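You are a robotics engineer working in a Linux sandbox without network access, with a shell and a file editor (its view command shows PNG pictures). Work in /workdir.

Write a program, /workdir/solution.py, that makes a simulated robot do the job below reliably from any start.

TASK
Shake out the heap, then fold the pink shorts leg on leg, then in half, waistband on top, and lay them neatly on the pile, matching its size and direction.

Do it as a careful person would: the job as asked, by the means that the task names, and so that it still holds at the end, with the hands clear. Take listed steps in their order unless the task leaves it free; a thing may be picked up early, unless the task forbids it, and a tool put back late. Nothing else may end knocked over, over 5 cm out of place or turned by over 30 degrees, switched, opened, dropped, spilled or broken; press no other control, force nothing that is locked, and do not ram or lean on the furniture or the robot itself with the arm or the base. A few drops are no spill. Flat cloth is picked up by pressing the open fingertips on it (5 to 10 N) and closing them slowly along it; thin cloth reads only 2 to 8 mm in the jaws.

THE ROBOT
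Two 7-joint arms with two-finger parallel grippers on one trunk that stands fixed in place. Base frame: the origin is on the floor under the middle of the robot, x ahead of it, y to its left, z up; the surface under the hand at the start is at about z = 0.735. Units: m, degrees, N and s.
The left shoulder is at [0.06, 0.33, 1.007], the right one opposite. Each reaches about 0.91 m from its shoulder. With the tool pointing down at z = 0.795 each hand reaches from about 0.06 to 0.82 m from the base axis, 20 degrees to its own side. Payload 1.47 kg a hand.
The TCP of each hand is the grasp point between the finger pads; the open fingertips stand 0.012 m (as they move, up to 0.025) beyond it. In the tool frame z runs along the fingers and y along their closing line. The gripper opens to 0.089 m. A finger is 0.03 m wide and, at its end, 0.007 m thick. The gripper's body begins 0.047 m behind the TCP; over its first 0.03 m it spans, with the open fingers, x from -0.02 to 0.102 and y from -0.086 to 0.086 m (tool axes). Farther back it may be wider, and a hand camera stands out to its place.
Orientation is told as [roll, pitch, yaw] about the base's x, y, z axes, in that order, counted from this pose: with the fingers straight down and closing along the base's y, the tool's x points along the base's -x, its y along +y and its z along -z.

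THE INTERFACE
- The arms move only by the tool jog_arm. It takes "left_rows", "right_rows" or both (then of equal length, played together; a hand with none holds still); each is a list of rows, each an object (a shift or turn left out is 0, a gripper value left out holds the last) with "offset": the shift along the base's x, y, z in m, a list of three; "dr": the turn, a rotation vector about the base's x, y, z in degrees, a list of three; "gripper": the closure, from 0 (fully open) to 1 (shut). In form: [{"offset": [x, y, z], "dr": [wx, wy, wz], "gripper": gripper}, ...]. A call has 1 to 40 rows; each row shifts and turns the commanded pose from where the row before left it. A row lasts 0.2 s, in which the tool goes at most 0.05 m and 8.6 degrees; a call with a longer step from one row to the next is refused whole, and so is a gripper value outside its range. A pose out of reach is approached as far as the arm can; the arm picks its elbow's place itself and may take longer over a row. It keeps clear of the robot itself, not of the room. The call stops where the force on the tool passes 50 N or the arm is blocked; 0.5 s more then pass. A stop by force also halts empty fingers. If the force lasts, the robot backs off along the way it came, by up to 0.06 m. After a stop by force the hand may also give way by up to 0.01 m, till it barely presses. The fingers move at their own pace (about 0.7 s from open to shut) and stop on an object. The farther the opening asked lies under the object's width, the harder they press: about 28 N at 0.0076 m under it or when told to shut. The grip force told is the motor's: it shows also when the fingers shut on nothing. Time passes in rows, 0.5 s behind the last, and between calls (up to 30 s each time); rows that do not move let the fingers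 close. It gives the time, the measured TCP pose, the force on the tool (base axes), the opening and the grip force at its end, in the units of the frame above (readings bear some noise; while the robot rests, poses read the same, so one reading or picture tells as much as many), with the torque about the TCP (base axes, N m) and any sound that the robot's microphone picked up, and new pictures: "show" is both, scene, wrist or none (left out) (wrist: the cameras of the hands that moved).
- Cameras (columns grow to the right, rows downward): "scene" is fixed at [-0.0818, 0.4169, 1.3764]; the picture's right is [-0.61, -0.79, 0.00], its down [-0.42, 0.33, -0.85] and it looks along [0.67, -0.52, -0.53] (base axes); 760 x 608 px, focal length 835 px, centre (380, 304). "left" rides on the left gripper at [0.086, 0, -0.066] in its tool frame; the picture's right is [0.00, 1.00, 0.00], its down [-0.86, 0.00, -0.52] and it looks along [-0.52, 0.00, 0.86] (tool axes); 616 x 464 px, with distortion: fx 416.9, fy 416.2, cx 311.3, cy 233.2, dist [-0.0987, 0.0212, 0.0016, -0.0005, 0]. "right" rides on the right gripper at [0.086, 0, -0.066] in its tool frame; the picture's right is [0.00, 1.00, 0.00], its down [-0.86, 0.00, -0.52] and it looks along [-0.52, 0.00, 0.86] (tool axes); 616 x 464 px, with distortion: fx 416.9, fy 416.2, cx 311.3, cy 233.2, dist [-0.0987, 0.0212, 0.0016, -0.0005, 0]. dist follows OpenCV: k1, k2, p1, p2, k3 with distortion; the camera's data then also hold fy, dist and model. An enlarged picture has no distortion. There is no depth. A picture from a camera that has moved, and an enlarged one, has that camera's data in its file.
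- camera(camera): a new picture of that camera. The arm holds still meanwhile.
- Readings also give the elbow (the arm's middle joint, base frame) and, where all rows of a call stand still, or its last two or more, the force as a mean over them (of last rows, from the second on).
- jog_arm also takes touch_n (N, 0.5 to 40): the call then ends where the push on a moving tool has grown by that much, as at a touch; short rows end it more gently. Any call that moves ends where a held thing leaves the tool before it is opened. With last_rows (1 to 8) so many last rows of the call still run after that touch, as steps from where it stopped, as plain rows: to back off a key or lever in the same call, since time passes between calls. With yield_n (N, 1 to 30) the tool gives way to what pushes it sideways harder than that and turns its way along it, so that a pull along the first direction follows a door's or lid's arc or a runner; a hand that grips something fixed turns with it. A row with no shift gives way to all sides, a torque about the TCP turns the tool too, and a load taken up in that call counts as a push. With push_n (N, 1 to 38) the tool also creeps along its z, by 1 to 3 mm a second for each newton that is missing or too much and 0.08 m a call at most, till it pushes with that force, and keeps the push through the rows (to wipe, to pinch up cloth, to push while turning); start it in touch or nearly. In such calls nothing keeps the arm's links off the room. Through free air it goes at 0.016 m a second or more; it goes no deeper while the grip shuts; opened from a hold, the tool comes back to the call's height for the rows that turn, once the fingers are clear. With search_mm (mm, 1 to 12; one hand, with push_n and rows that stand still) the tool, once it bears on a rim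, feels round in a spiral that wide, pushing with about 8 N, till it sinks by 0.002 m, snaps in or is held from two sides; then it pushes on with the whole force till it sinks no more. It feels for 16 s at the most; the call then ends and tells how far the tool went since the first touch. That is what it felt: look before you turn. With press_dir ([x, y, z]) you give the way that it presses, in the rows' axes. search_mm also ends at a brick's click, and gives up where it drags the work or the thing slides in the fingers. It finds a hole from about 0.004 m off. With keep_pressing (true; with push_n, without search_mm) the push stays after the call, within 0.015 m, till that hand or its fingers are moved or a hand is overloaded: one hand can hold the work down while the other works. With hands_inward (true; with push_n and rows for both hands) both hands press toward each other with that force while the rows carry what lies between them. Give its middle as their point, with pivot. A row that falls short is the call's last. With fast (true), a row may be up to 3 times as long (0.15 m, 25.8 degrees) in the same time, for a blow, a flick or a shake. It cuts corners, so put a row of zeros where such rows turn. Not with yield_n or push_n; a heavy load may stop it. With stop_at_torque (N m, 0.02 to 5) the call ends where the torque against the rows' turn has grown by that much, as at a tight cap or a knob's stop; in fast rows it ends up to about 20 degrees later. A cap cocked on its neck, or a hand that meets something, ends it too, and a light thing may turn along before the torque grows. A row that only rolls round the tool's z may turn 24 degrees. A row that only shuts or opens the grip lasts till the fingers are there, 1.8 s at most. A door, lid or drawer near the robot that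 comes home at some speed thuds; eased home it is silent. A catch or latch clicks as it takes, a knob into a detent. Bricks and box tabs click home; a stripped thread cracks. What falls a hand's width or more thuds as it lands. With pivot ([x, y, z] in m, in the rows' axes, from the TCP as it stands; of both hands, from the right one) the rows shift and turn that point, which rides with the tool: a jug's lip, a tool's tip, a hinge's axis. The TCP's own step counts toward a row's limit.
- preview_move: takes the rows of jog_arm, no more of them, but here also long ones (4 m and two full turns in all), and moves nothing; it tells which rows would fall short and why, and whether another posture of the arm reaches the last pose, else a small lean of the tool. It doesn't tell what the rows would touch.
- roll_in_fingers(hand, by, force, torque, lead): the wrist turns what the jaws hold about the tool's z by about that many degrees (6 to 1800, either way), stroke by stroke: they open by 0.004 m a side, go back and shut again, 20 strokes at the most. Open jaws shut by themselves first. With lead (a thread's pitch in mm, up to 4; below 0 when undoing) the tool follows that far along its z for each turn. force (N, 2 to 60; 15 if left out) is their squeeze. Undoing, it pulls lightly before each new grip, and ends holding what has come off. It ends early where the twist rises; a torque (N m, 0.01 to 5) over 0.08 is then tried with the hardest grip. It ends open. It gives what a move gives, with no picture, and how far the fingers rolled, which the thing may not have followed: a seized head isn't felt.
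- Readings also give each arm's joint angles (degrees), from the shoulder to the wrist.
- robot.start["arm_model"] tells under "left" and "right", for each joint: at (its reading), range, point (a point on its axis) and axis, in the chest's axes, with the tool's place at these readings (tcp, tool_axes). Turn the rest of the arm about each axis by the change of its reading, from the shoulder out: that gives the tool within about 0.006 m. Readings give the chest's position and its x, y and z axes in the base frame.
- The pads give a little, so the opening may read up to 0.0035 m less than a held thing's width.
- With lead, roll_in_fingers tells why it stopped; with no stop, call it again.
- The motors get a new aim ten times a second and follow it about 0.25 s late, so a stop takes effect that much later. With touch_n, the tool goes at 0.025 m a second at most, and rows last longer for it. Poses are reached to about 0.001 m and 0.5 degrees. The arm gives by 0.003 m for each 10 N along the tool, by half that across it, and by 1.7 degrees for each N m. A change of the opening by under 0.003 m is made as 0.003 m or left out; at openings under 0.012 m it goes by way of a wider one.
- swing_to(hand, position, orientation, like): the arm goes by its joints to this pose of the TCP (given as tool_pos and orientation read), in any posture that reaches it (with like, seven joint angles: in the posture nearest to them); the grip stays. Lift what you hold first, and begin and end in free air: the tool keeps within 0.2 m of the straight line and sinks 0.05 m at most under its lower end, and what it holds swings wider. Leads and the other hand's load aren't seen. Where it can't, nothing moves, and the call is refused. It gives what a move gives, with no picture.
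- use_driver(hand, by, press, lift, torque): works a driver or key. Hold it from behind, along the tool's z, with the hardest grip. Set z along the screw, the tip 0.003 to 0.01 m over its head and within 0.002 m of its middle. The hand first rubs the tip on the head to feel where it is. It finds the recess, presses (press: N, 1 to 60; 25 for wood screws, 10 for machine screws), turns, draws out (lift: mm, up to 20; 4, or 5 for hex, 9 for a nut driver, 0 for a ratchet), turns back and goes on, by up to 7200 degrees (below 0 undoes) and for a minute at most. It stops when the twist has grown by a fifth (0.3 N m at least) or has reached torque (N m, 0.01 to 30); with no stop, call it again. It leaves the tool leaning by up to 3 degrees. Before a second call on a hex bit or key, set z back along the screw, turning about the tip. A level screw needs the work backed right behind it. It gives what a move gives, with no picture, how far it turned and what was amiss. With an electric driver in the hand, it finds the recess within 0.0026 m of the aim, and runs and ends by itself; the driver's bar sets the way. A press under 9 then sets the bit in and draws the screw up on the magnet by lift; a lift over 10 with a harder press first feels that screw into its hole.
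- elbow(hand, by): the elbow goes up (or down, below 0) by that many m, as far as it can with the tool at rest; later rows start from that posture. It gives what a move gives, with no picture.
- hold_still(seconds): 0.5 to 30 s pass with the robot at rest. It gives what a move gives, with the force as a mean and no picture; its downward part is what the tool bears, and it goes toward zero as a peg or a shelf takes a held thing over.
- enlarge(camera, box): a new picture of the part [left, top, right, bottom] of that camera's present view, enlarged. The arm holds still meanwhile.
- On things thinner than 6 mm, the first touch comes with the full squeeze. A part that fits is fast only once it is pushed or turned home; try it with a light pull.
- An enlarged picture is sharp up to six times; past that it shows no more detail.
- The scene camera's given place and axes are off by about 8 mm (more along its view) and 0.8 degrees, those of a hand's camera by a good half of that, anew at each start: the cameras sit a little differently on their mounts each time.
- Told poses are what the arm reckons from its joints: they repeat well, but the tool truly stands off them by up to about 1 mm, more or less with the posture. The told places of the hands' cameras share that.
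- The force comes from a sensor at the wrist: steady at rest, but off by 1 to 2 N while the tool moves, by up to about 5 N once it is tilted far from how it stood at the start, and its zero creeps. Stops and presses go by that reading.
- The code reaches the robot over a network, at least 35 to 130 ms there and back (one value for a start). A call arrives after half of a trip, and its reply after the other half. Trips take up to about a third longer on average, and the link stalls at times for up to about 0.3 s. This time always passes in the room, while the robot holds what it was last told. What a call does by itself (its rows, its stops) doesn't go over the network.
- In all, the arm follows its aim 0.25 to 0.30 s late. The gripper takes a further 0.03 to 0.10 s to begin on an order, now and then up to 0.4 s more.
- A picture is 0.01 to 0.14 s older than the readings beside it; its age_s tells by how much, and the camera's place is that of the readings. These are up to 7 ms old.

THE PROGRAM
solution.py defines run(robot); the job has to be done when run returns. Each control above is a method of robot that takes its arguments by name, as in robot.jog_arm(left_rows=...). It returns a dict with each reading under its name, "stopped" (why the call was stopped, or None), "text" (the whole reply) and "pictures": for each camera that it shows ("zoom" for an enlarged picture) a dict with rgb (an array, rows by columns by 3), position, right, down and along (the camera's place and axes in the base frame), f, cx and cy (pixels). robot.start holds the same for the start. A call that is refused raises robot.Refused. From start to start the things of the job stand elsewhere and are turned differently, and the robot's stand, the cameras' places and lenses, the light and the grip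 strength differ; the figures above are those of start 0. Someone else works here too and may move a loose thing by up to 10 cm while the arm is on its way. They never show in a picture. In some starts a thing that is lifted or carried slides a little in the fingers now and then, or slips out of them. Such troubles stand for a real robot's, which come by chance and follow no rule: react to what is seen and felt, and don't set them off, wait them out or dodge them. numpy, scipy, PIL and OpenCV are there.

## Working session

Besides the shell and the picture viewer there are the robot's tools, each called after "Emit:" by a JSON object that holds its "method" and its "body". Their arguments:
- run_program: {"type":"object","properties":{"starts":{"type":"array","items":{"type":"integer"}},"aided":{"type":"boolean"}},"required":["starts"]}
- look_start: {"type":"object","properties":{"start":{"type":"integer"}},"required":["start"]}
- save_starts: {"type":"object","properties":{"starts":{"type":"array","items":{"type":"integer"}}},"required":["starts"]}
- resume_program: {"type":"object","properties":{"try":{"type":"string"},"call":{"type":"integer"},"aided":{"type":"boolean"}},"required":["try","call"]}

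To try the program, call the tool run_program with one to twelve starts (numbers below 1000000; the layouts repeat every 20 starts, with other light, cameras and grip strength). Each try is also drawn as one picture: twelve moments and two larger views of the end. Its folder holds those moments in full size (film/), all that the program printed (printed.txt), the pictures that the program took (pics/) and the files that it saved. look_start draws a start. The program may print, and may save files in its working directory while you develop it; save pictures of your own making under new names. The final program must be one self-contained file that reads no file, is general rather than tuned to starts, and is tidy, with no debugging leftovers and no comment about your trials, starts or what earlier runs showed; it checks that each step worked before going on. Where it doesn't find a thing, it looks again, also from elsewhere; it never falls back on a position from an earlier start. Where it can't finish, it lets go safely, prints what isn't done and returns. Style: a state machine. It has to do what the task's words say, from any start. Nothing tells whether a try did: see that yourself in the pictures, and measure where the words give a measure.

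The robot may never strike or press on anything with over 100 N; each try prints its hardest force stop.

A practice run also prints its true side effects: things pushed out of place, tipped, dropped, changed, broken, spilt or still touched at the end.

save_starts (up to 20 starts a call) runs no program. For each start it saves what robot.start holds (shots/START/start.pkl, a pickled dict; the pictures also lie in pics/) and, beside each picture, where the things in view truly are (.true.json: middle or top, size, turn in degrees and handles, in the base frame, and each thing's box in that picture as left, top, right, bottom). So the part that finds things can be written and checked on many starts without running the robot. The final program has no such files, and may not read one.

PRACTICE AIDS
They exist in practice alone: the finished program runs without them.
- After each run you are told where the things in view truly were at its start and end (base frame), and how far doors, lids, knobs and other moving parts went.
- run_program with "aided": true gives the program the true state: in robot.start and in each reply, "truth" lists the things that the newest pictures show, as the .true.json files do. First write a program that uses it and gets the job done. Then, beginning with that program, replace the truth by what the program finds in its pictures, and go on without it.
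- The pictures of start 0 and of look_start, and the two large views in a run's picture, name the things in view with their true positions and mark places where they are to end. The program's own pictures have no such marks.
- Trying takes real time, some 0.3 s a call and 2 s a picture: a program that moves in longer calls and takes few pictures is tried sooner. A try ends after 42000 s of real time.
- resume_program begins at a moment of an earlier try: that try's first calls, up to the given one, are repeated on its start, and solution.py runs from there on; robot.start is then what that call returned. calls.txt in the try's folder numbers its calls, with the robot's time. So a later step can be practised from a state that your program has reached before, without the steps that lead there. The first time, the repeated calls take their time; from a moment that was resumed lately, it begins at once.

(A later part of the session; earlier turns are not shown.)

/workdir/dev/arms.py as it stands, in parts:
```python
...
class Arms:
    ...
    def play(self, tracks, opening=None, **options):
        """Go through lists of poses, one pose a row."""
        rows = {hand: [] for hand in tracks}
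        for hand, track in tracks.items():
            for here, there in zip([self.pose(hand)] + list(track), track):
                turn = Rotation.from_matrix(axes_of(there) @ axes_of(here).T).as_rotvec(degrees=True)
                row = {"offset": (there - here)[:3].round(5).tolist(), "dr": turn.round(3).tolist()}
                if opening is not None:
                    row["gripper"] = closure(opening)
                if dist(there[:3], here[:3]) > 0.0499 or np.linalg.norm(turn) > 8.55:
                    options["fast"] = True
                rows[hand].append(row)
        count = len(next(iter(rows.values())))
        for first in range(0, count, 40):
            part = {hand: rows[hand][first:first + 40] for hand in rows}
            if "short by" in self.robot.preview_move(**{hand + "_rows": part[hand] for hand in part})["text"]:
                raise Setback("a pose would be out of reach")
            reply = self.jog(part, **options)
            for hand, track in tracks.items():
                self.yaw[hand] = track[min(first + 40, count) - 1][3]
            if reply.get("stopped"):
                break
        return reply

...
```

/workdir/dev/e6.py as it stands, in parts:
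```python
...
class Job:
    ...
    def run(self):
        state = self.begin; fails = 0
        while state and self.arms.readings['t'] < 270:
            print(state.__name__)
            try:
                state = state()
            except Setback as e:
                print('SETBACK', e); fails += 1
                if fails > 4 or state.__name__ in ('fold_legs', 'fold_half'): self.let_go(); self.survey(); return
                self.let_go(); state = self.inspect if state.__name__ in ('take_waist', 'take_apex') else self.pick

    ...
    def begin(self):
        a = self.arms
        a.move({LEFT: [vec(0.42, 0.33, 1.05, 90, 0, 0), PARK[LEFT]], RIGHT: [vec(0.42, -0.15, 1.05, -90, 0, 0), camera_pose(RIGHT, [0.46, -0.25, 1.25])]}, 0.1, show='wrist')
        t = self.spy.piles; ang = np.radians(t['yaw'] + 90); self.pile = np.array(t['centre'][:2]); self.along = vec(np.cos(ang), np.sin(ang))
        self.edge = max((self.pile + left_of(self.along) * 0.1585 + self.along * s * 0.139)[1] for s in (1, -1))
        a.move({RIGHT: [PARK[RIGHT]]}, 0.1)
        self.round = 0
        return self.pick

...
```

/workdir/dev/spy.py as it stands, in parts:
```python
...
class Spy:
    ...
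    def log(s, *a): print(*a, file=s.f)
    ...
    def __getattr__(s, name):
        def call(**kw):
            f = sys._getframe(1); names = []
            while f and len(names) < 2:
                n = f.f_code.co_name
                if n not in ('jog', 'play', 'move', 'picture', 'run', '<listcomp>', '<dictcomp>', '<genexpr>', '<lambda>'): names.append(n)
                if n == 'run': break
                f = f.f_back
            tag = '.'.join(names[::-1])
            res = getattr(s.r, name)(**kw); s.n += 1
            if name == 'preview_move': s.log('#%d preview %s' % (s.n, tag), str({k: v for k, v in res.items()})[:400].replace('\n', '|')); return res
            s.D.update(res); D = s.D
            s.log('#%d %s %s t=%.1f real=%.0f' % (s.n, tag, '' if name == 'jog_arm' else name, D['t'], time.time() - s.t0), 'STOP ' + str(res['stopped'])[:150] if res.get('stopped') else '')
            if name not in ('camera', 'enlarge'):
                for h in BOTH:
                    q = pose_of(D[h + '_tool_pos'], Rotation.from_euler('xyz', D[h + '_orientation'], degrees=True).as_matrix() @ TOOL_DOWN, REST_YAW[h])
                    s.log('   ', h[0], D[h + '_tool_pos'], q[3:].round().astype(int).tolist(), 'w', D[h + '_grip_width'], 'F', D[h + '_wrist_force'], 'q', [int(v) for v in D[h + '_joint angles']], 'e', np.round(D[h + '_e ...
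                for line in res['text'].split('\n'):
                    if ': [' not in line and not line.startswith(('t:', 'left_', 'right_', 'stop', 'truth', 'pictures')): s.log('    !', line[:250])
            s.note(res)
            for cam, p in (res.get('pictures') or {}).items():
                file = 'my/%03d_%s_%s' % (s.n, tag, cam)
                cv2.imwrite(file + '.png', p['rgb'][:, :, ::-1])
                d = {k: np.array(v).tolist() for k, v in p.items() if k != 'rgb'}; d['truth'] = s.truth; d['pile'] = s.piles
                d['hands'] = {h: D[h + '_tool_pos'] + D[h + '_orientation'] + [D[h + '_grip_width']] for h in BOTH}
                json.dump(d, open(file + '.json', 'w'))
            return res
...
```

Emit:
{"method": "run_program", "body": {"starts": [0,1,2,3,4,5,7,10,11,12,14,15], "aided": true}}

```text
start 0: the program crashed; ended at 0 s after 0 calls; force stops 0; side effects: none; picture: runs/008_start0/film.png
truly, at the start (base frame, m): pink pyjama shorts middle [0.497, 0.094, 0.768], its own corners (two of the hem, then the upper outer ends) [[0.487, 0.048, 0.736], [0.616, 0.057, 0.736], [0.615, 0.162, 0.74], [0.467, 0.187, 0.737]], the middle of its top edge [0.573, 0.114, 0.736], 18% lying open; folded shorts middle [0.432, -0.254, 0.759], turned -88.0 degrees; folded shorts middle [0.424, -0.255, 0.743], turned -91.0 degrees
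truly, at the end (base frame, m): pink pyjama shorts middle [0.497, 0.094, 0.768], its own corners (two of the hem, then the upper outer ends) [[0.487, 0.048, 0.736], [0.616, 0.057, 0.736], [0.615, 0.162, 0.74], [0.467, 0.187, 0.737]], the middle of its top edge [0.573, 0.114, 0.736], 18% lying open; folded shorts middle [0.432, -0.254, 0.759], turned -88.0 degrees; folded shorts middle [0.424, -0.255, 0.743], turned -91.0 degrees
Traceback (most recent call last):
  File "solution.py", line 532, in run
    Job(spy).run()
    ~~~~~~~~~~~~^^
  File "solution.py", line 249, in run
    print(state.__name__)
    ~~~~~^^^^^^^^^^^^^^^^
  File "solution.py", line 530, in <lambda>
    globals()['print'] = lambda *a: spy.log('>>', *a)
                                    ~~~~~~~^^^^^^^^^^
  File "solution.py", line 486, in log
    def log(s, *a): print(*a, file=s.f)
                    ~~~~~^^^^^^^^^^^^^^
TypeError: run.<locals>.<lambda>() got an unexpected keyword argument 'file'

During handling of the above exception, another exception occurred:

Traceback (most recent call last):
  File "solution.py", line 534, in run
    spy.log(traceback.format_exc())
    ~~~~~~~^^^^^^^^^^^^^^^^^^^^^^^^
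  File "solution.py", line 486, in log
    def log(s, *a): print(*a, file=s.f)
                    ~~~~~^^^^^^^^^^^^^^
TypeError: run.<locals>.<lambda>() got an unexpected keyword argument 'file'

start 1: the program crashed; ended at 0 s after 0 calls; force stops 0; side effects: none; picture: runs/008_start1/film.png
truly, at the start (base frame, m): pink pyjama shorts middle [0.509, 0.087, 0.769], its own corners (two of the hem, then the upper outer ends) [[0.465, 0.066, 0.736], [0.577, 0.055, 0.736], [0.587, 0.049, 0.761], [0.47, 0.049, 0.757]], the middle of its top edge [0.592, 0.088, 0.779], 18% lying open; folded shorts middle [0.455, -0.206, 0.759], turned -77.0 degrees; folded shorts middle [0.45, -0.201, 0.743], turned -80.0 degrees
truly, at the end (base frame, m): pink pyjama shorts middle [0.509, 0.087, 0.769], its own corners (two of the hem, then the upper outer ends) [[0.465, 0.066, 0.736], [0.577, 0.055, 0.736], [0.587, 0.049, 0.761], [0.47, 0.049, 0.757]], the middle of its top edge [0.592, 0.088, 0.779], 18% lying open; folded shorts middle [0.455, -0.206, 0.759], turned -77.0 degrees; folded shorts middle [0.45, -0.201, 0.743], turned -80.0 degrees
Traceback (most recent call last):
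  File "solution.py", line 532, in run
    Job(spy).run()
    ~~~~~~~~~~~~^^
  File "solution.py", line 249, in run
    print(state.__name__)
    ~~~~~^^^^^^^^^^^^^^^^
  File "solution.py", line 530, in <lambda>
    globals()['print'] = lambda *a: spy.log('>>', *a)
                                    ~~~~~~~^^^^^^^^^^
  File "solution.py", line 486, in log
    def log(s, *a): print(*a, file=s.f)
                    ~~~~~^^^^^^^^^^^^^^
TypeError: run.<locals>.<lambda>() got an unexpected keyword argument 'file'

During handling of the above exception, another exception occurred:

Traceback (most recent call last):
  File "solution.py", line 534, in run
    spy.log(traceback.format_exc())
    ~~~~~~~^^^^^^^^^^^^^^^^^^^^^^^^
  File "solution.py", line 486, in log
    def log(s, *a): print(*a, file=s.f)
                    ~~~~~^^^^^^^^^^^^^^
TypeError: run.<locals>.<lambda>() got an unexpected keyword argument 'file'

start 2: the program crashed; ended at 0 s after 0 calls; force stops 0; side effects: none; picture: runs/008_start2/film.png
truly, at the start (base frame, m): pink pyjama shorts middle [0.509, 0.087, 0.769], its own corners (two of the hem, then the upper outer ends) [[0.465, 0.066, 0.736], [0.577, 0.055, 0.736], [0.587, 0.05, 0.761], [0.47, 0.049, 0.757]], the middle of its top edge [0.592, 0.088, 0.779], 18% lying open; folded shorts middle [0.492, -0.277, 0.759], turned -104.0 degrees; folded shorts middle [0.492, -0.266, 0.743], turned -107.0 degrees
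truly, at the end (base frame, m): pink pyjama shorts middle [0.509, 0.087, 0.769], its own corners (two of the hem, then the upper outer ends) [[0.465, 0.066, 0.736], [0.577, 0.055, 0.736], [0.587, 0.05, 0.761], [0.47, 0.049, 0.757]], the middle of its top edge [0.592, 0.088, 0.779], 18% lying open; folded shorts middle [0.492, -0.277, 0.759], turned -104.0 degrees; folded shorts middle [0.492, -0.266, 0.743], turned -107.0 degrees
Traceback (most recent call last):
  File "solution.py", line 532, in run
    Job(spy).run()
    ~~~~~~~~~~~~^^
  File "solution.py", line 249, in run
    print(state.__name__)
    ~~~~~^^^^^^^^^^^^^^^^
  File "solution.py", line 530, in <lambda>
    globals()['print'] = lambda *a: spy.log('>>', *a)
                                    ~~~~~~~^^^^^^^^^^
  File "solution.py", line 486, in log
    def log(s, *a): print(*a, file=s.f)
                    ~~~~~^^^^^^^^^^^^^^
TypeError: run.<locals>.<lambda>() got an unexpected keyword argument 'file'

During handling of the above exception, another exception occurred:

Traceback (most recent call last):
  File "solution.py", line 534, in run
    spy.log(traceback.format_exc())
    ~~~~~~~^^^^^^^^^^^^^^^^^^^^^^^^
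  File "solution.py", line 486, in log
    def log(s, *a): print(*a, file=s.f)
                    ~~~~~^^^^^^^^^^^^^^
TypeError: run.<locals>.<lambda>() got an unexpected keyword argument 'file'

start 3: the program crashed; ended at 0 s after 0 calls; force stops 0; side effects: none; picture: runs/008_start3/film.png
truly, at the start (base frame, m): pink pyjama shorts middle [0.509, 0.087, 0.769], its own corners (two of the hem, then the upper outer ends) [[0.465, 0.066, 0.736], [0.577, 0.055, 0.736], [0.587, 0.049, 0.761], [0.47, 0.049, 0.757]], the middle of its top edge [0.592, 0.088, 0.779], 18% lying open; folded shorts middle [0.485, -0.289, 0.759], turned -95.0 degrees; folded shorts middle [0.477, -0.284, 0.743], turned -97.0 degrees
truly, at the end (base frame, m): pink pyjama shorts middle [0.509, 0.087, 0.769], its own corners (two of the hem, then the upper outer ends) [[0.465, 0.066, 0.736], [0.577, 0.055, 0.736], [0.587, 0.049, 0.761], [0.47, 0.049, 0.757]], the middle of its top edge [0.592, 0.088, 0.779], 18% lying open; folded shorts middle [0.485, -0.289, 0.759], turned -95.0 degrees; folded shorts middle [0.477, -0.284, 0.743], turned -97.0 degrees
Traceback (most recent call last):
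  File "solution.py", line 532, in run
    Job(spy).run()
    ~~~~~~~~~~~~^^
  File "solution.py", line 249, in run
    print(state.__name__)
    ~~~~~^^^^^^^^^^^^^^^^
  File "solution.py", line 530, in <lambda>
    globals()['print'] = lambda *a: spy.log('>>', *a)
                                    ~~~~~~~^^^^^^^^^^
  File "solution.py", line 486, in log
    def log(s, *a): print(*a, file=s.f)
                    ~~~~~^^^^^^^^^^^^^^
TypeError: run.<locals>.<lambda>() got an unexpected keyword argument 'file'

During handling of the above exception, another exception occurred:

Traceback (most recent call last):
  File "solution.py", line 534, in run
    spy.log(traceback.format_exc())
    ~~~~~~~^^^^^^^^^^^^^^^^^^^^^^^^
  File "solution.py", line 486, in log
    def log(s, *a): print(*a, file=s.f)
                    ~~~~~^^^^^^^^^^^^^^
TypeError: run.<locals>.<lambda>() got an unexpected keyword argument 'file'

start 4: the program crashed; ended at 0 s after 0 calls; force stops 0; side effects: none; picture: runs/008_start4/film.png
truly, at the start (base frame, m): pink pyjama shorts middle [0.509, 0.087, 0.769], its own corners (two of the hem, then the upper outer ends) [[0.465, 0.066, 0.736], [0.577, 0.055, 0.736], [0.587, 0.049, 0.761], [0.47, 0.049, 0.757]], the middle of its top edge [0.592, 0.088, 0.779], 18% lying open; folded shorts middle [0.426, -0.263, 0.759], turned -95.0 degrees; folded shorts middle [0.419, -0.258, 0.743], turned -98.0 degrees
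truly, at the end (base frame, m): pink pyjama shorts middle [0.509, 0.087, 0.769], its own corners (two of the hem, then the upper outer ends) [[0.465, 0.066, 0.736], [0.577, 0.055, 0.736], [0.587, 0.049, 0.761], [0.47, 0.049, 0.757]], the middle of its top edge [0.592, 0.088, 0.779], 18% lying open; folded shorts middle [0.426, -0.263, 0.759], turned -95.0 degrees; folded shorts middle [0.419, -0.258, 0.743], turned -98.0 degrees
Traceback (most recent call last):
  File "solution.py", line 532, in run
    Job(spy).run()
    ~~~~~~~~~~~~^^
  File "solution.py", line 249, in run
    print(state.__name__)
    ~~~~~^^^^^^^^^^^^^^^^
  File "solution.py", line 530, in <lambda>
    globals()['print'] = lambda *a: spy.log('>>', *a)
                                    ~~~~~~~^^^^^^^^^^
  File "solution.py", line 486, in log
    def log(s, *a): print(*a, file=s.f)
                    ~~~~~^^^^^^^^^^^^^^
TypeError: run.<locals>.<lambda>() got an unexpected keyword argument 'file'

During handling of the above exception, another exception occurred:

Traceback (most recent call last):
  File "solution.py", line 534, in run
    spy.log(traceback.format_exc())
    ~~~~~~~^^^^^^^^^^^^^^^^^^^^^^^^
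  File "solution.py", line 486, in log
    def log(s, *a): print(*a, file=s.f)
                    ~~~~~^^^^^^^^^^^^^^
TypeError: run.<locals>.<lambda>() got an unexpected keyword argument 'file'

start 5: the program crashed; ended at 0 s after 0 calls; force stops 0; side effects: none; picture: runs/008_start5/film.png
truly, at the start (base frame, m): pink pyjama shorts middle [0.509, 0.087, 0.769], its own corners (two of the hem, then the upper outer ends) [[0.465, 0.066, 0.736], [0.577, 0.055, 0.736], [0.587, 0.049, 0.761], [0.47, 0.049, 0.757]], the middle of its top edge [0.592, 0.088, 0.779], 18% lying open; folded shorts middle [0.48, -0.252, 0.759], turned -79.0 degrees; folded shorts middle [0.475, -0.247, 0.743], turned -81.0 degrees
truly, at the end (base frame, m): pink pyjama shorts middle [0.509, 0.087, 0.769], its own corners (two of the hem, then the upper outer ends) [[0.465, 0.066, 0.736], [0.577, 0.055, 0.736], [0.587, 0.049, 0.761], [0.47, 0.049, 0.757]], the middle of its top edge [0.592, 0.088, 0.779], 18% lying open; folded shorts middle [0.48, -0.252, 0.759], turned -79.0 degrees; folded shorts middle [0.475, -0.247, 0.743], turned -81.0 degrees
Traceback (most recent call last):
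  File "solution.py", line 532, in run
    Job(spy).run()
    ~~~~~~~~~~~~^^
  File "solution.py", line 249, in run
    print(state.__name__)
    ~~~~~^^^^^^^^^^^^^^^^
  File "solution.py", line 530, in <lambda>
    globals()['print'] = lambda *a: spy.log('>>', *a)
                                    ~~~~~~~^^^^^^^^^^
  File "solution.py", line 486, in log
    def log(s, *a): print(*a, file=s.f)
                    ~~~~~^^^^^^^^^^^^^^
TypeError: run.<locals>.<lambda>() got an unexpected keyword argument 'file'

During handling of the above exception, another exception occurred:

Traceback (most recent call last):
  File "solution.py", line 534, in run
    spy.log(traceback.format_exc())
    ~~~~~~~^^^^^^^^^^^^^^^^^^^^^^^^
  File "solution.py", line 486, in log
    def log(s, *a): print(*a, file=s.f)
                    ~~~~~^^^^^^^^^^^^^^
TypeError: run.<locals>.<lambda>() got an unexpected keyword argument 'file'

start 7: the program crashed; ended at 0 s after 0 calls; force stops 0; side effects: none; picture: runs/008_start7/film.png
truly, at the start (base frame, m): pink pyjama shorts middle [0.527, 0.113, 0.769], its own corners (two of the hem, then the upper outer ends) [[0.571, 0.134, 0.736], [0.459, 0.145, 0.736], [0.449, 0.151, 0.761], [0.566, 0.151, 0.757]], the middle of its top edge [0.443, 0.112, 0.779], 18% lying open; folded shorts middle [0.504, -0.226, 0.759], turned -89.0 degrees; folded shorts middle [0.496, -0.228, 0.743], turned -92.0 degrees
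truly, at the end (base frame, m): pink pyjama shorts middle [0.527, 0.113, 0.769], its own corners (two of the hem, then the upper outer ends) [[0.571, 0.134, 0.736], [0.459, 0.145, 0.736], [0.449, 0.151, 0.761], [0.566, 0.151, 0.757]], the middle of its top edge [0.443, 0.112, 0.779], 18% lying open; folded shorts middle [0.504, -0.226, 0.759], turned -89.0 degrees; folded shorts middle [0.496, -0.228, 0.743], turned -92.0 degrees
Traceback (most recent call last):
  File "solution.py", line 532, in run
    Job(spy).run()
    ~~~~~~~~~~~~^^
  File "solution.py", line 249, in run
    print(state.__name__)
    ~~~~~^^^^^^^^^^^^^^^^
  File "solution.py", line 530, in <lambda>
    globals()['print'] = lambda *a: spy.log('>>', *a)
                                    ~~~~~~~^^^^^^^^^^
  File "solution.py", line 486, in log
    def log(s, *a): print(*a, file=s.f)
                    ~~~~~^^^^^^^^^^^^^^
TypeError: run.<locals>.<lambda>() got an unexpected keyword argument 'file'

During handling of the above exception, another exception occurred:

Traceback (most recent call last):
  File "solution.py", line 534, in run
    spy.log(traceback.format_exc())
    ~~~~~~~^^^^^^^^^^^^^^^^^^^^^^^^
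  File "solution.py", line 486, in log
    def log(s, *a): print(*a, file=s.f)
                    ~~~~~^^^^^^^^^^^^^^
TypeError: run.<locals>.<lambda>() got an unexpected keyword argument 'file'

start 10: the program crashed; ended at 0 s after 0 calls; force stops 0; side effects: none; picture: runs/008_start10/film.png
truly, at the start (base frame, m): pink pyjama shorts middle [0.527, 0.113, 0.769], its own corners (two of the hem, then the upper outer ends) [[0.571, 0.134, 0.736], [0.459, 0.145, 0.736], [0.449, 0.151, 0.761], [0.566, 0.151, 0.757]], the middle of its top edge [0.443, 0.112, 0.779], 18% lying open; folded shorts middle [0.518, -0.271, 0.759], turned -81.0 degrees; folded shorts middle [0.512, -0.268, 0.743], turned -84.0 degrees
truly, at the end (base frame, m): pink pyjama shorts middle [0.527, 0.113, 0.769], its own corners (two of the hem, then the upper outer ends) [[0.571, 0.134, 0.736], [0.459, 0.145, 0.736], [0.449, 0.151, 0.761], [0.566, 0.151, 0.757]], the middle of its top edge [0.443, 0.112, 0.779], 18% lying open; folded shorts middle [0.518, -0.271, 0.759], turned -81.0 degrees; folded shorts middle [0.512, -0.268, 0.743], turned -84.0 degrees
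Traceback (most recent call last):
  File "solution.py", line 532, in run
    Job(spy).run()
    ~~~~~~~~~~~~^^
  File "solution.py", line 249, in run
    print(state.__name__)
    ~~~~~^^^^^^^^^^^^^^^^
  File "solution.py", line 530, in <lambda>
    globals()['print'] = lambda *a: spy.log('>>', *a)
                                    ~~~~~~~^^^^^^^^^^
  File "solution.py", line 486, in log
    def log(s, *a): print(*a, file=s.f)
                    ~~~~~^^^^^^^^^^^^^^
TypeError: run.<locals>.<lambda>() got an unexpected keyword argument 'file'

During handling of the above exception, another exception occurred:

Traceback (most recent call last):
  File "solution.py", line 534, in run
    spy.log(traceback.format_exc())
    ~~~~~~~^^^^^^^^^^^^^^^^^^^^^^^^
  File "solution.py", line 486, in log
    def log(s, *a): print(*a, file=s.f)
                    ~~~~~^^^^^^^^^^^^^^
TypeError: run.<locals>.<lambda>() got an unexpected keyword argument 'file'

start 11: the program crashed; ended at 0 s after 0 calls; force stops 0; side effects: none; picture: runs/008_start11/film.png
truly, at the start (base frame, m): pink pyjama shorts middle [0.497, 0.094, 0.768], its own corners (two of the hem, then the upper outer ends) [[0.487, 0.048, 0.736], [0.616, 0.057, 0.736], [0.615, 0.162, 0.74], [0.467, 0.187, 0.737]], the middle of its top edge [0.573, 0.114, 0.736], 18% lying open; folded shorts middle [0.466, -0.314, 0.759], turned -87.0 degrees; folded shorts middle [0.458, -0.315, 0.743], turned -89.0 degrees
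truly, at the end (base frame, m): pink pyjama shorts middle [0.497, 0.094, 0.768], its own corners (two of the hem, then the upper outer ends) [[0.487, 0.048, 0.736], [0.616, 0.057, 0.736], [0.615, 0.162, 0.74], [0.467, 0.187, 0.737]], the middle of its top edge [0.573, 0.114, 0.736], 18% lying open; folded shorts middle [0.466, -0.314, 0.759], turned -87.0 degrees; folded shorts middle [0.458, -0.315, 0.743], turned -89.0 degrees
Traceback (most recent call last):
  File "solution.py", line 532, in run
    Job(spy).run()
    ~~~~~~~~~~~~^^
  File "solution.py", line 249, in run
    print(state.__name__)
    ~~~~~^^^^^^^^^^^^^^^^
  File "solution.py", line 530, in <lambda>
    globals()['print'] = lambda *a: spy.log('>>', *a)
                                    ~~~~~~~^^^^^^^^^^
  File "solution.py", line 486, in log
    def log(s, *a): print(*a, file=s.f)
                    ~~~~~^^^^^^^^^^^^^^
TypeError: run.<locals>.<lambda>() got an unexpected keyword argument 'file'

During handling of the above exception, another exception occurred:

Traceback (most recent call last):
  File "solution.py", line 534, in run
    spy.log(traceback.format_exc())
    ~~~~~~~^^^^^^^^^^^^^^^^^^^^^^^^
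  File "solution.py", line 486, in log
    def log(s, *a): print(*a, file=s.f)
                    ~~~~~^^^^^^^^^^^^^^
TypeError: run.<locals>.<lambda>() got an unexpected keyword argument 'file'

start 12: the program crashed; ended at 0 s after 0 calls; force stops 0; side effects: none; picture: runs/008_start12/film.png
truly, at the start (base frame, m): pink pyjama shorts middle [0.527, 0.113, 0.769], its own corners (two of the hem, then the upper outer ends) [[0.571, 0.134, 0.736], [0.458, 0.145, 0.736], [0.449, 0.151, 0.761], [0.566, 0.152, 0.757]], the middle of its top edge [0.443, 0.113, 0.779], 18% lying open; folded shorts middle [0.458, -0.308, 0.759], turned -82.0 degrees; folded shorts middle [0.451, -0.306, 0.743], turned -85.0 degrees
truly, at the end (base frame, m): pink pyjama shorts middle [0.527, 0.113, 0.769], its own corners (two of the hem, then the upper outer ends) [[0.571, 0.134, 0.736], [0.458, 0.145, 0.736], [0.449, 0.151, 0.761], [0.566, 0.152, 0.757]], the middle of its top edge [0.443, 0.113, 0.779], 18% lying open; folded shorts middle [0.458, -0.308, 0.759], turned -82.0 degrees; folded shorts middle [0.451, -0.306, 0.743], turned -85.0 degrees
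Traceback (most recent call last):
  File "solution.py", line 532, in run
    Job(spy).run()
    ~~~~~~~~~~~~^^
  File "solution.py", line 249, in run
    print(state.__name__)
    ~~~~~^^^^^^^^^^^^^^^^
  File "solution.py", line 530, in <lambda>
    globals()['print'] = lambda *a: spy.log('>>', *a)
                                    ~~~~~~~^^^^^^^^^^
  File "solution.py", line 486, in log
    def log(s, *a): print(*a, file=s.f)
                    ~~~~~^^^^^^^^^^^^^^
TypeError: run.<locals>.<lambda>() got an unexpected keyword argument 'file'

During handling of the above exception, another exception occurred:

Traceback (most recent call last):
  File "solution.py", line 534, in run
    spy.log(traceback.format_exc())
    ~~~~~~~^^^^^^^^^^^^^^^^^^^^^^^^
  File "solution.py", line 486, in log
    def log(s, *a): print(*a, file=s.f)
                    ~~~~~^^^^^^^^^^^^^^
TypeError: run.<locals>.<lambda>() got an unexpected keyword argument 'file'

start 14: the program crashed; ended at 0 s after 0 calls; force stops 0; side effects: none; picture: runs/008_start14/film.png
truly, at the start (base frame, m): pink pyjama shorts middle [0.497, 0.094, 0.768], its own corners (two of the hem, then the upper outer ends) [[0.487, 0.048, 0.736], [0.616, 0.057, 0.736], [0.615, 0.162, 0.74], [0.467, 0.187, 0.737]], the middle of its top edge [0.573, 0.114, 0.736], 18% lying open; folded shorts middle [0.478, -0.278, 0.759], turned -97.0 degrees; folded shorts middle [0.472, -0.271, 0.743], turned -100.0 degrees
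truly, at the end (base frame, m): pink pyjama shorts middle [0.497, 0.094, 0.768], its own corners (two of the hem, then the upper outer ends) [[0.487, 0.048, 0.736], [0.616, 0.057, 0.736], [0.615, 0.162, 0.74], [0.467, 0.187, 0.737]], the middle of its top edge [0.573, 0.114, 0.736], 18% lying open; folded shorts middle [0.478, -0.278, 0.759], turned -97.0 degrees; folded shorts middle [0.472, -0.271, 0.743], turned -100.0 degrees
Traceback (most recent call last):
  File "solution.py", line 532, in run
    Job(spy).run()
    ~~~~~~~~~~~~^^
  File "solution.py", line 249, in run
    print(state.__name__)
    ~~~~~^^^^^^^^^^^^^^^^
  File "solution.py", line 530, in <lambda>
    globals()['print'] = lambda *a: spy.log('>>', *a)
                                    ~~~~~~~^^^^^^^^^^
  File "solution.py", line 486, in log
    def log(s, *a): print(*a, file=s.f)
                    ~~~~~^^^^^^^^^^^^^^
TypeError: run.<locals>.<lambda>() got an unexpected keyword argument 'file'

During handling of the above exception, another exception occurred:

Traceback (most recent call last):
  File "solution.py", line 534, in run
    spy.log(traceback.format_exc())
    ~~~~~~~^^^^^^^^^^^^^^^^^^^^^^^^
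  File "solution.py", line 486, in log
    def log(s, *a): print(*a, file=s.f)
                    ~~~~~^^^^^^^^^^^^^^
TypeError: run.<locals>.<lambda>() got an unexpected keyword argument 'file'

start 15: the program crashed; ended at 0 s after 0 calls; force stops 0; side effects: none; picture: runs/008_start15/film.png
truly, at the start (base frame, m): pink pyjama shorts middle [0.509, 0.087, 0.769], its own corners (two of the hem, then the upper outer ends) [[0.465, 0.066, 0.736], [0.577, 0.055, 0.736], [0.587, 0.049, 0.761], [0.47, 0.049, 0.757]], the middle of its top edge [0.592, 0.088, 0.779], 18% lying open; folded shorts middle [0.505, -0.232, 0.759], turned -72.0 degrees; folded shorts middle [0.494, -0.224, 0.743], turned -75.0 degrees
truly, at the end (base frame, m): pink pyjama shorts middle [0.509, 0.087, 0.769], its own corners (two of the hem, then the upper outer ends) [[0.465, 0.066, 0.736], [0.577, 0.055, 0.736], [0.587, 0.049, 0.761], [0.47, 0.049, 0.757]], the middle of its top edge [0.592, 0.088, 0.779], 18% lying open; folded shorts middle [0.505, -0.232, 0.759], turned -72.0 degrees; folded shorts middle [0.494, -0.224, 0.743], turned -75.0 degrees
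Traceback (most recent call last):
  File "solution.py", line 532, in run
    Job(spy).run()
    ~~~~~~~~~~~~^^
  File "solution.py", line 249, in run
    print(state.__name__)
    ~~~~~^^^^^^^^^^^^^^^^
  File "solution.py", line 530, in <lambda>
    globals()['print'] = lambda *a: spy.log('>>', *a)
                                    ~~~~~~~^^^^^^^^^^
  File "solution.py", line 486, in log
    def log(s, *a): print(*a, file=s.f)
                    ~~~~~^^^^^^^^^^^^^^
TypeError: run.<locals>.<lambda>() got an unexpected keyword argument 'file'

During handling of the above exception, another exception occurred:

Traceback (most recent call last):
  File "solution.py", line 534, in run
    spy.log(traceback.format_exc())
    ~~~~~~~^^^^^^^^^^^^^^^^^^^^^^^^
  File "solution.py", line 486, in log
    def log(s, *a): print(*a, file=s.f)
                    ~~~~~^^^^^^^^^^^^^^
TypeError: run.<locals>.<lambda>() got an unexpected keyword argument 'file'
```

```bash
cd /workdir; rm -rf runs/008_*; sed -i "s/    def log(s, \*a): print(\*a, file=s.f)/    def log(s, *a): s.f.write(' '.join(str(v) for v in a) + '\\\\n')/; s/    globals()\['print'\] = /    Job.run.__globals__['print'] = /" dev/spy.py; grep -n "def log\|'print'" dev/spy.py; cat dev/arms.py dev/e6.py dev/spy.py | sed "s/readings\['t'\] < 270/readings['t'] < 1/; s/^        self.round = 0/        a.robot.preview_move(right_rows=[{'offset': [0.0, 0.5, -0.1]}, {'offset': [0.6, 0, 0]}], left_rows=[{}, {}])/" > solution.py
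```

```text
12:    def log(s, *a): s.f.write(' '.join(str(v) for v in a) + '\n')
56:    Job.run.__globals__['print'] = lambda *a: spy.log('>>', *a)
```

Emit:
{"method": "run_program", "body": {"starts": [0], "aided": true}}

```text
start 0: the program ran to its end; ended at 5 s after 5 calls; force stops 0; side effects: none; picture: runs/009_start0/film.png
truly, at the start (base frame, m): pink pyjama shorts middle [0.497, 0.094, 0.768], its own corners (two of the hem, then the upper outer ends) [[0.487, 0.048, 0.736], [0.616, 0.057, 0.736], [0.615, 0.162, 0.74], [0.467, 0.187, 0.737]], the middle of its top edge [0.573, 0.114, 0.736], 18% lying open; folded shorts middle [0.432, -0.254, 0.759], turned -88.0 degrees; folded shorts middle [0.424, -0.255, 0.743], turned -91.0 degrees
truly, at the end (base frame, m): pink pyjama shorts middle [0.497, 0.094, 0.768], its own corners (two of the hem, then the upper outer ends) [[0.487, 0.048, 0.736], [0.616, 0.057, 0.736], [0.615, 0.162, 0.74], [0.467, 0.187, 0.737]], the middle of its top edge [0.573, 0.114, 0.736], 18% lying open; folded shorts middle [0.432, -0.254, 0.759], turned -88.0 degrees; folded shorts middle [0.424, -0.255, 0.743], turned -91.0 degrees
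```

```bash
cd /workdir; cat runs/009_start0/log.txt | cut -c1-450
```

```text
    truth [[0.487, 0.048, 0.736], [0.616, 0.057, 0.736], [0.615, 0.162, 0.74], [0.467, 0.187, 0.737]] [0.573, 0.114, 0.736] 0.18 0.85 {}
    pile [0.432, -0.254, 0.759] -88.0
>> begin
#1 preview begin {'stopped': None, 'text': 'every row is in reach', 'every row is in reach': '', 'truth': [{'name': 'pink pyjama shorts', 'centre': [0.497, 0.094, 0.768], 'corners': [[0.392, 0.149, 0.736], [0.423, 0.001, 0.769], [0.646, 0.056, 0.737], [0.621, 0.175, 0.738]], 'top_z': 0.85, 'own_corners': [[0.487, 0.048, 0.736], [0.616, 0.057, 0.736], [0.615, 0.162, 0.74], [0.467, 0.187, 0.737]], 'lies_open': 0.18,
#2 begin  t=3.0 real=13 
    l [0.4196, 0.4504, 1.0497] [180, 0, 0] w 0.0889 F [-0.2, -0.1, -0.1] q [23, -24, -34, 122, -13, 78, -5] e [-0.0, 0.39, 1.29]
    r [0.4201, -0.2498, 1.1493] [-180, 31, 0] w 0.0889 F [-0.2, 0.0, 1.5] q [20, -43, -2, 135, -13, 59, 22] e [-0.09, -0.39, 1.25]
    truth [[0.487, 0.048, 0.736], [0.616, 0.057, 0.736], [0.615, 0.162, 0.74], [0.467, 0.187, 0.737]] [0.573, 0.114, 0.736] 0.18 0.85 {}
#3 preview begin {'stopped': None, 'text': 'every row is in reach', 'every row is in reach': '', 'truth': [{'name': 'pink pyjama shorts', 'centre': [0.497, 0.094, 0.768], 'corners': [[0.392, 0.149, 0.736], [0.423, 0.001, 0.769], [0.646, 0.056, 0.737], [0.621, 0.175, 0.738]], 'top_z': 0.85, 'own_corners': [[0.487, 0.048, 0.736], [0.616, 0.057, 0.736], [0.615, 0.162, 0.74], [0.467, 0.187, 0.737]], 'lies_open': 0.18,
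#4 begin  t=4.4 real=16 
    l [0.4197, 0.4507, 1.0495] [180, 0, 0] w 0.0889 F [0.1, 0.5, -0.3] q [23, -24, -34, 122, -13, 78, -5] e [-0.0, 0.39, 1.29]
    r [0.4195, -0.139, 1.0483] [-180, 0, 0] w 0.0889 F [-0.5, 0.7, -0.7] q [25, -14, 1, 118, 0, 75, 27] e [0.04, -0.34, 1.3]
    truth [[0.487, 0.048, 0.736], [0.616, 0.057, 0.736], [0.615, 0.162, 0.74], [0.467, 0.187, 0.737]] [0.573, 0.114, 0.736] 0.18 0.85 {}
#5 preview begin {'stopped': None, 'text': 'right hand would fall short: row 1, 2 (row 1: the arm is stretched; short by 0.103 m and 0.0 degrees; no clear posture reaches the last pose from here)', 'right hand would fall short': 'row 1, 2 (row 1: the arm is stretched; short by 0.103 m and 0.0 degrees; no clear posture reaches the last pose from here)', 'truth': [{'name': 'pink pyjama shorts', 'centre': [0.497, 0.0
```

```bash
cd /workdir; python3 - <<'EOF'
s=open('dev/spy.py').read()
s=s.replace("""s.log('#%d preview %s' % (s.n, tag), str({k: v for k, v in res.items()})[:400].replace('\\n', '|')); return res""","""
                if 'every row' not in res['text']: s.log('#%d PREVIEW %s' % (s.n, tag), res['text'][:300].replace('\\n', '|'))
                return res""")
open('dev/spy.py','w').write(s)
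s=open('dev/arms.py').read()
s=s.replace('if "short by" in self.robot','if "fall short" in self.robot')
open('dev/arms.py','w').write(s)
EOF
cat dev/arms.py dev/e6.py dev/spy.py > solution.py; python3 /tmp/t.py 4 2>&1 | tail -1 | cut -c1-200
```

```text
197.99999999999997
```

Emit:
{"method": "run_program", "body": {"starts": [0,1,2,3,4,5,7,10,11,12,14,15], "aided": true}}

```text
start 0: the program ran to its end; ended at 258 s after 194 calls; force stops 0; side effects: none; picture: runs/010_start0/film.png
truly, at the start (base frame, m): pink pyjama shorts middle [0.497, 0.094, 0.768], its own corners (two of the hem, then the upper outer ends) [[0.487, 0.048, 0.736], [0.616, 0.057, 0.736], [0.615, 0.162, 0.74], [0.467, 0.187, 0.737]], the middle of its top edge [0.573, 0.114, 0.736], 18% lying open; folded shorts middle [0.432, -0.254, 0.759], turned -88.0 degrees; folded shorts middle [0.424, -0.255, 0.743], turned -91.0 degrees
truly, at the end (base frame, m): pink pyjama shorts middle [0.452, 0.249, 0.741], its own corners (two of the hem, then the upper outer ends) [[0.225, -0.011, 0.748], [0.218, 0.271, 0.742], [0.678, 0.376, 0.755], [0.691, 0.106, 0.747]], the middle of its top edge [0.671, 0.285, 0.741], 74% lying open; folded shorts middle [0.432, -0.254, 0.759], turned -88.0 degrees; folded shorts middle [0.424, -0.255, 0.743], turned -91.0 degrees

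start 1: the program ran to its end; ended at 147 s after 122 calls; force stops 0; side effects: none; picture: runs/010_start1/film.png
truly, at the start (base frame, m): pink pyjama shorts middle [0.509, 0.087, 0.769], its own corners (two of the hem, then the upper outer ends) [[0.465, 0.066, 0.736], [0.577, 0.055, 0.736], [0.587, 0.049, 0.761], [0.47, 0.049, 0.757]], the middle of its top edge [0.592, 0.088, 0.779], 18% lying open; folded shorts middle [0.455, -0.206, 0.759], turned -77.0 degrees; folded shorts middle [0.45, -0.201, 0.743], turned -80.0 degrees
truly, at the end (base frame, m): pink pyjama shorts middle [0.468, 0.269, 0.741], its own corners (two of the hem, then the upper outer ends) [[0.246, 0.316, 0.744], [0.234, 0.028, 0.748], [0.676, 0.13, 0.766], [0.678, 0.415, 0.758]], the middle of its top edge [0.712, 0.288, 0.744], 75% lying open; folded shorts middle [0.455, -0.206, 0.759], turned -77.0 degrees; folded shorts middle [0.45, -0.201, 0.743], turned -80.0 degrees

start 2: the program ran to its end; ended at 195 s after 155 calls; force stops 0; side effects: none; picture: runs/010_start2/film.png
truly, at the start (base frame, m): pink pyjama shorts middle [0.509, 0.087, 0.769], its own corners (two of the hem, then the upper outer ends) [[0.465, 0.066, 0.736], [0.577, 0.055, 0.736], [0.587, 0.05, 0.761], [0.47, 0.049, 0.757]], the middle of its top edge [0.592, 0.088, 0.779], 18% lying open; folded shorts middle [0.492, -0.277, 0.759], turned -104.0 degrees; folded shorts middle [0.492, -0.266, 0.743], turned -107.0 degrees
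truly, at the end (base frame, m): pink pyjama shorts middle [0.603, 0.307, 0.746], its own corners (two of the hem, then the upper outer ends) [[0.282, 0.47, 0.748], [0.619, 0.061, 0.749], [0.576, 0.201, 0.739], [0.688, 0.542, 0.742]], the middle of its top edge [0.623, 0.378, 0.744], 53% lying open; folded shorts middle [0.492, -0.277, 0.759], turned -104.0 degrees; folded shorts middle [0.492, -0.266, 0.743], turned -107.0 degrees

start 3: the program ran to its end; ended at 119 s after 95 calls; force stops 0; side effects: none; picture: runs/010_start3/film.png
truly, at the start (base frame, m): pink pyjama shorts middle [0.509, 0.087, 0.769], its own corners (two of the hem, then the upper outer ends) [[0.465, 0.066, 0.736], [0.577, 0.055, 0.736], [0.587, 0.049, 0.761], [0.47, 0.049, 0.757]], the middle of its top edge [0.592, 0.088, 0.779], 18% lying open; folded shorts middle [0.485, -0.289, 0.759], turned -95.0 degrees; folded shorts middle [0.477, -0.284, 0.743], turned -97.0 degrees
truly, at the end (base frame, m): pink pyjama shorts middle [0.489, 0.33, 0.74], its own corners (two of the hem, then the upper outer ends) [[0.273, 0.596, 0.736], [0.231, 0.066, 0.755], [0.706, 0.135, 0.742], [0.72, 0.485, 0.751]], the middle of its top edge [0.718, 0.324, 0.737], 89% lying open; folded shorts middle [0.485, -0.289, 0.759], turned -95.0 degrees; folded shorts middle [0.477, -0.284, 0.743], turned -97.0 degrees

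start 4: the program ran to its end; ended at 166 s after 134 calls; force stops 0; side effects: none; picture: runs/010_start4/film.png
truly, at the start (base frame, m): pink pyjama shorts middle [0.509, 0.087, 0.769], its own corners (two of the hem, then the upper outer ends) [[0.465, 0.066, 0.736], [0.577, 0.055, 0.736], [0.587, 0.049, 0.761], [0.47, 0.049, 0.757]], the middle of its top edge [0.592, 0.088, 0.779], 18% lying open; folded shorts middle [0.426, -0.263, 0.759], turned -95.0 degrees; folded shorts middle [0.419, -0.258, 0.743], turned -98.0 degrees
truly, at the end (base frame, m): pink pyjama shorts middle [0.489, 0.305, 0.74], its own corners (two of the hem, then the upper outer ends) [[0.272, 0.611, 0.741], [0.259, 0.006, 0.748], [0.713, 0.122, 0.76], [0.718, 0.477, 0.766]], the middle of its top edge [0.725, 0.304, 0.746], 93% lying open; folded shorts middle [0.426, -0.263, 0.759], turned -95.0 degrees; folded shorts middle [0.419, -0.258, 0.743], turned -98.0 degrees

start 5: the program ran to its end; ended at 151 s after 127 calls; force stops 0; side effects: none; picture: runs/010_start5/film.png
truly, at the start (base frame, m): pink pyjama shorts middle [0.509, 0.087, 0.769], its own corners (two of the hem, then the upper outer ends) [[0.465, 0.066, 0.736], [0.577, 0.055, 0.736], [0.587, 0.049, 0.761], [0.47, 0.049, 0.757]], the middle of its top edge [0.592, 0.088, 0.779], 18% lying open; folded shorts middle [0.48, -0.252, 0.759], turned -79.0 degrees; folded shorts middle [0.475, -0.247, 0.743], turned -81.0 degrees
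truly, at the end (base frame, m): pink pyjama shorts middle [0.486, 0.287, 0.74], its own corners (two of the hem, then the upper outer ends) [[0.293, 0.277, 0.739], [0.268, 0.0, 0.747], [0.708, 0.128, 0.751], [0.704, 0.47, 0.759]], the middle of its top edge [0.718, 0.317, 0.745], 76% lying open; folded shorts middle [0.48, -0.252, 0.759], turned -79.0 degrees; folded shorts middle [0.475, -0.247, 0.743], turned -81.0 degrees

start 7: the program ran to its end; ended at 151 s after 122 calls; force stops 0; side effects: none; picture: runs/010_start7/film.png
truly, at the start (base frame, m): pink pyjama shorts middle [0.527, 0.113, 0.769], its own corners (two of the hem, then the upper outer ends) [[0.571, 0.134, 0.736], [0.459, 0.145, 0.736], [0.449, 0.151, 0.761], [0.566, 0.151, 0.757]], the middle of its top edge [0.443, 0.112, 0.779], 18% lying open; folded shorts middle [0.504, -0.226, 0.759], turned -89.0 degrees; folded shorts middle [0.496, -0.228, 0.743], turned -92.0 degrees
truly, at the end (base frame, m): pink pyjama shorts middle [0.459, 0.241, 0.741], its own corners (two of the hem, then the upper outer ends) [[0.247, -0.046, 0.744], [0.235, 0.263, 0.741], [0.673, 0.432, 0.781], [0.695, 0.118, 0.745]], the middle of its top edge [0.681, 0.282, 0.742], 76% lying open; folded shorts middle [0.504, -0.226, 0.759], turned -89.0 degrees; folded shorts middle [0.496, -0.228, 0.743], turned -92.0 degrees

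start 10: the program ran to its end; ended at 130 s after 110 calls; force stops 0; side effects: none; picture: runs/010_start10/film.png
truly, at the start (base frame, m): pink pyjama shorts middle [0.527, 0.113, 0.769], its own corners (two of the hem, then the upper outer ends) [[0.571, 0.134, 0.736], [0.459, 0.145, 0.736], [0.449, 0.151, 0.761], [0.566, 0.151, 0.757]], the middle of its top edge [0.443, 0.112, 0.779], 18% lying open; folded shorts middle [0.518, -0.271, 0.759], turned -81.0 degrees; folded shorts middle [0.512, -0.268, 0.743], turned -84.0 degrees
truly, at the end (base frame, m): pink pyjama shorts middle [0.456, 0.294, 0.739], its own corners (two of the hem, then the upper outer ends) [[0.224, -0.007, 0.749], [0.249, 0.625, 0.737], [0.687, 0.47, 0.752], [0.675, 0.121, 0.759]], the middle of its top edge [0.666, 0.296, 0.74], 93% lying open; folded shorts middle [0.518, -0.271, 0.759], turned -81.0 degrees; folded shorts middle [0.512, -0.268, 0.743], turned -84.0 degrees

start 11: the program ran to its end; ended at 138 s after 115 calls; force stops 0; side effects: none; picture: runs/010_start11/film.png
truly, at the start (base frame, m): pink pyjama shorts middle [0.497, 0.094, 0.768], its own corners (two of the hem, then the upper outer ends) [[0.487, 0.048, 0.736], [0.616, 0.057, 0.736], [0.615, 0.162, 0.74], [0.467, 0.187, 0.737]], the middle of its top edge [0.573, 0.114, 0.736], 18% lying open; folded shorts middle [0.466, -0.314, 0.759], turned -87.0 degrees; folded shorts middle [0.458, -0.315, 0.743], turned -89.0 degrees
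truly, at the end (base frame, m): pink pyjama shorts middle [0.455, 0.29, 0.739], its own corners (two of the hem, then the upper outer ends) [[0.227, 0.539, 0.737], [0.218, -0.009, 0.745], [0.682, 0.101, 0.754], [0.687, 0.474, 0.75]], the middle of its top edge [0.694, 0.286, 0.744], 94% lying open; folded shorts middle [0.466, -0.314, 0.759], turned -87.0 degrees; folded shorts middle [0.458, -0.315, 0.743], turned -89.0 degrees

start 12: the program ran to its end; ended at 117 s after 109 calls; force stops 0; side effects: none; picture: runs/010_start12/film.png
truly, at the start (base frame, m): pink pyjama shorts middle [0.527, 0.113, 0.769], its own corners (two of the hem, then the upper outer ends) [[0.571, 0.134, 0.736], [0.458, 0.145, 0.736], [0.449, 0.151, 0.761], [0.566, 0.152, 0.757]], the middle of its top edge [0.443, 0.113, 0.779], 18% lying open; folded shorts middle [0.458, -0.308, 0.759], turned -82.0 degrees; folded shorts middle [0.451, -0.306, 0.743], turned -85.0 degrees
truly, at the end (base frame, m): pink pyjama shorts middle [0.616, 0.242, 0.745], its own corners (two of the hem, then the upper outer ends) [[0.616, 0.009, 0.736], [0.662, 0.654, 0.747], [0.478, 0.226, 0.741], [0.692, 0.011, 0.758]], the middle of its top edge [0.631, 0.104, 0.737], 41% lying open; folded shorts middle [0.458, -0.308, 0.759], turned -82.0 degrees; folded shorts middle [0.451, -0.306, 0.743], turned -85.0 degrees

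start 14: the program ran to its end; ended at 226 s after 191 calls; force stops 0; side effects: none; picture: runs/010_start14/film.png
truly, at the start (base frame, m): pink pyjama shorts middle [0.497, 0.094, 0.768], its own corners (two of the hem, then the upper outer ends) [[0.487, 0.048, 0.736], [0.616, 0.057, 0.736], [0.615, 0.162, 0.74], [0.467, 0.187, 0.737]], the middle of its top edge [0.573, 0.114, 0.736], 18% lying open; folded shorts middle [0.478, -0.278, 0.759], turned -97.0 degrees; folded shorts middle [0.472, -0.271, 0.743], turned -100.0 degrees
truly, at the end (base frame, m): pink pyjama shorts middle [0.601, 0.277, 0.748], its own corners (two of the hem, then the upper outer ends) [[0.484, 0.383, 0.736], [0.696, 0.152, 0.746], [0.517, 0.218, 0.746], [0.736, 0.484, 0.763]], the middle of its top edge [0.607, 0.392, 0.745], 45% lying open; folded shorts middle [0.478, -0.278, 0.759], turned -97.0 degrees; folded shorts middle [0.472, -0.271, 0.743], turned -100.0 degrees

start 15: the program ran to its end; ended at 274 s after 189 calls; force stops 0; side effects: pyjama shorts is still touched; picture: runs/010_start15/film.png
truly, at the start (base frame, m): pink pyjama shorts middle [0.509, 0.087, 0.769], its own corners (two of the hem, then the upper outer ends) [[0.465, 0.066, 0.736], [0.577, 0.055, 0.736], [0.587, 0.049, 0.761], [0.47, 0.049, 0.757]], the middle of its top edge [0.592, 0.088, 0.779], 18% lying open; folded shorts middle [0.505, -0.232, 0.759], turned -72.0 degrees; folded shorts middle [0.494, -0.224, 0.743], turned -75.0 degrees
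truly, at the end (base frame, m): pink pyjama shorts middle [0.544, 0.355, 0.745], its own corners (two of the hem, then the upper outer ends) [[0.702, 0.583, 0.736], [0.662, 0.02, 0.759], [0.316, 0.26, 0.758], [0.372, 0.538, 0.749]], the middle of its top edge [0.345, 0.397, 0.769], 68% lying open; folded shorts middle [0.494, -0.224, 0.743], turned -75.0 degrees; folded shorts middle [0.505, -0.232, 0.759], turned -72.0 degrees
```

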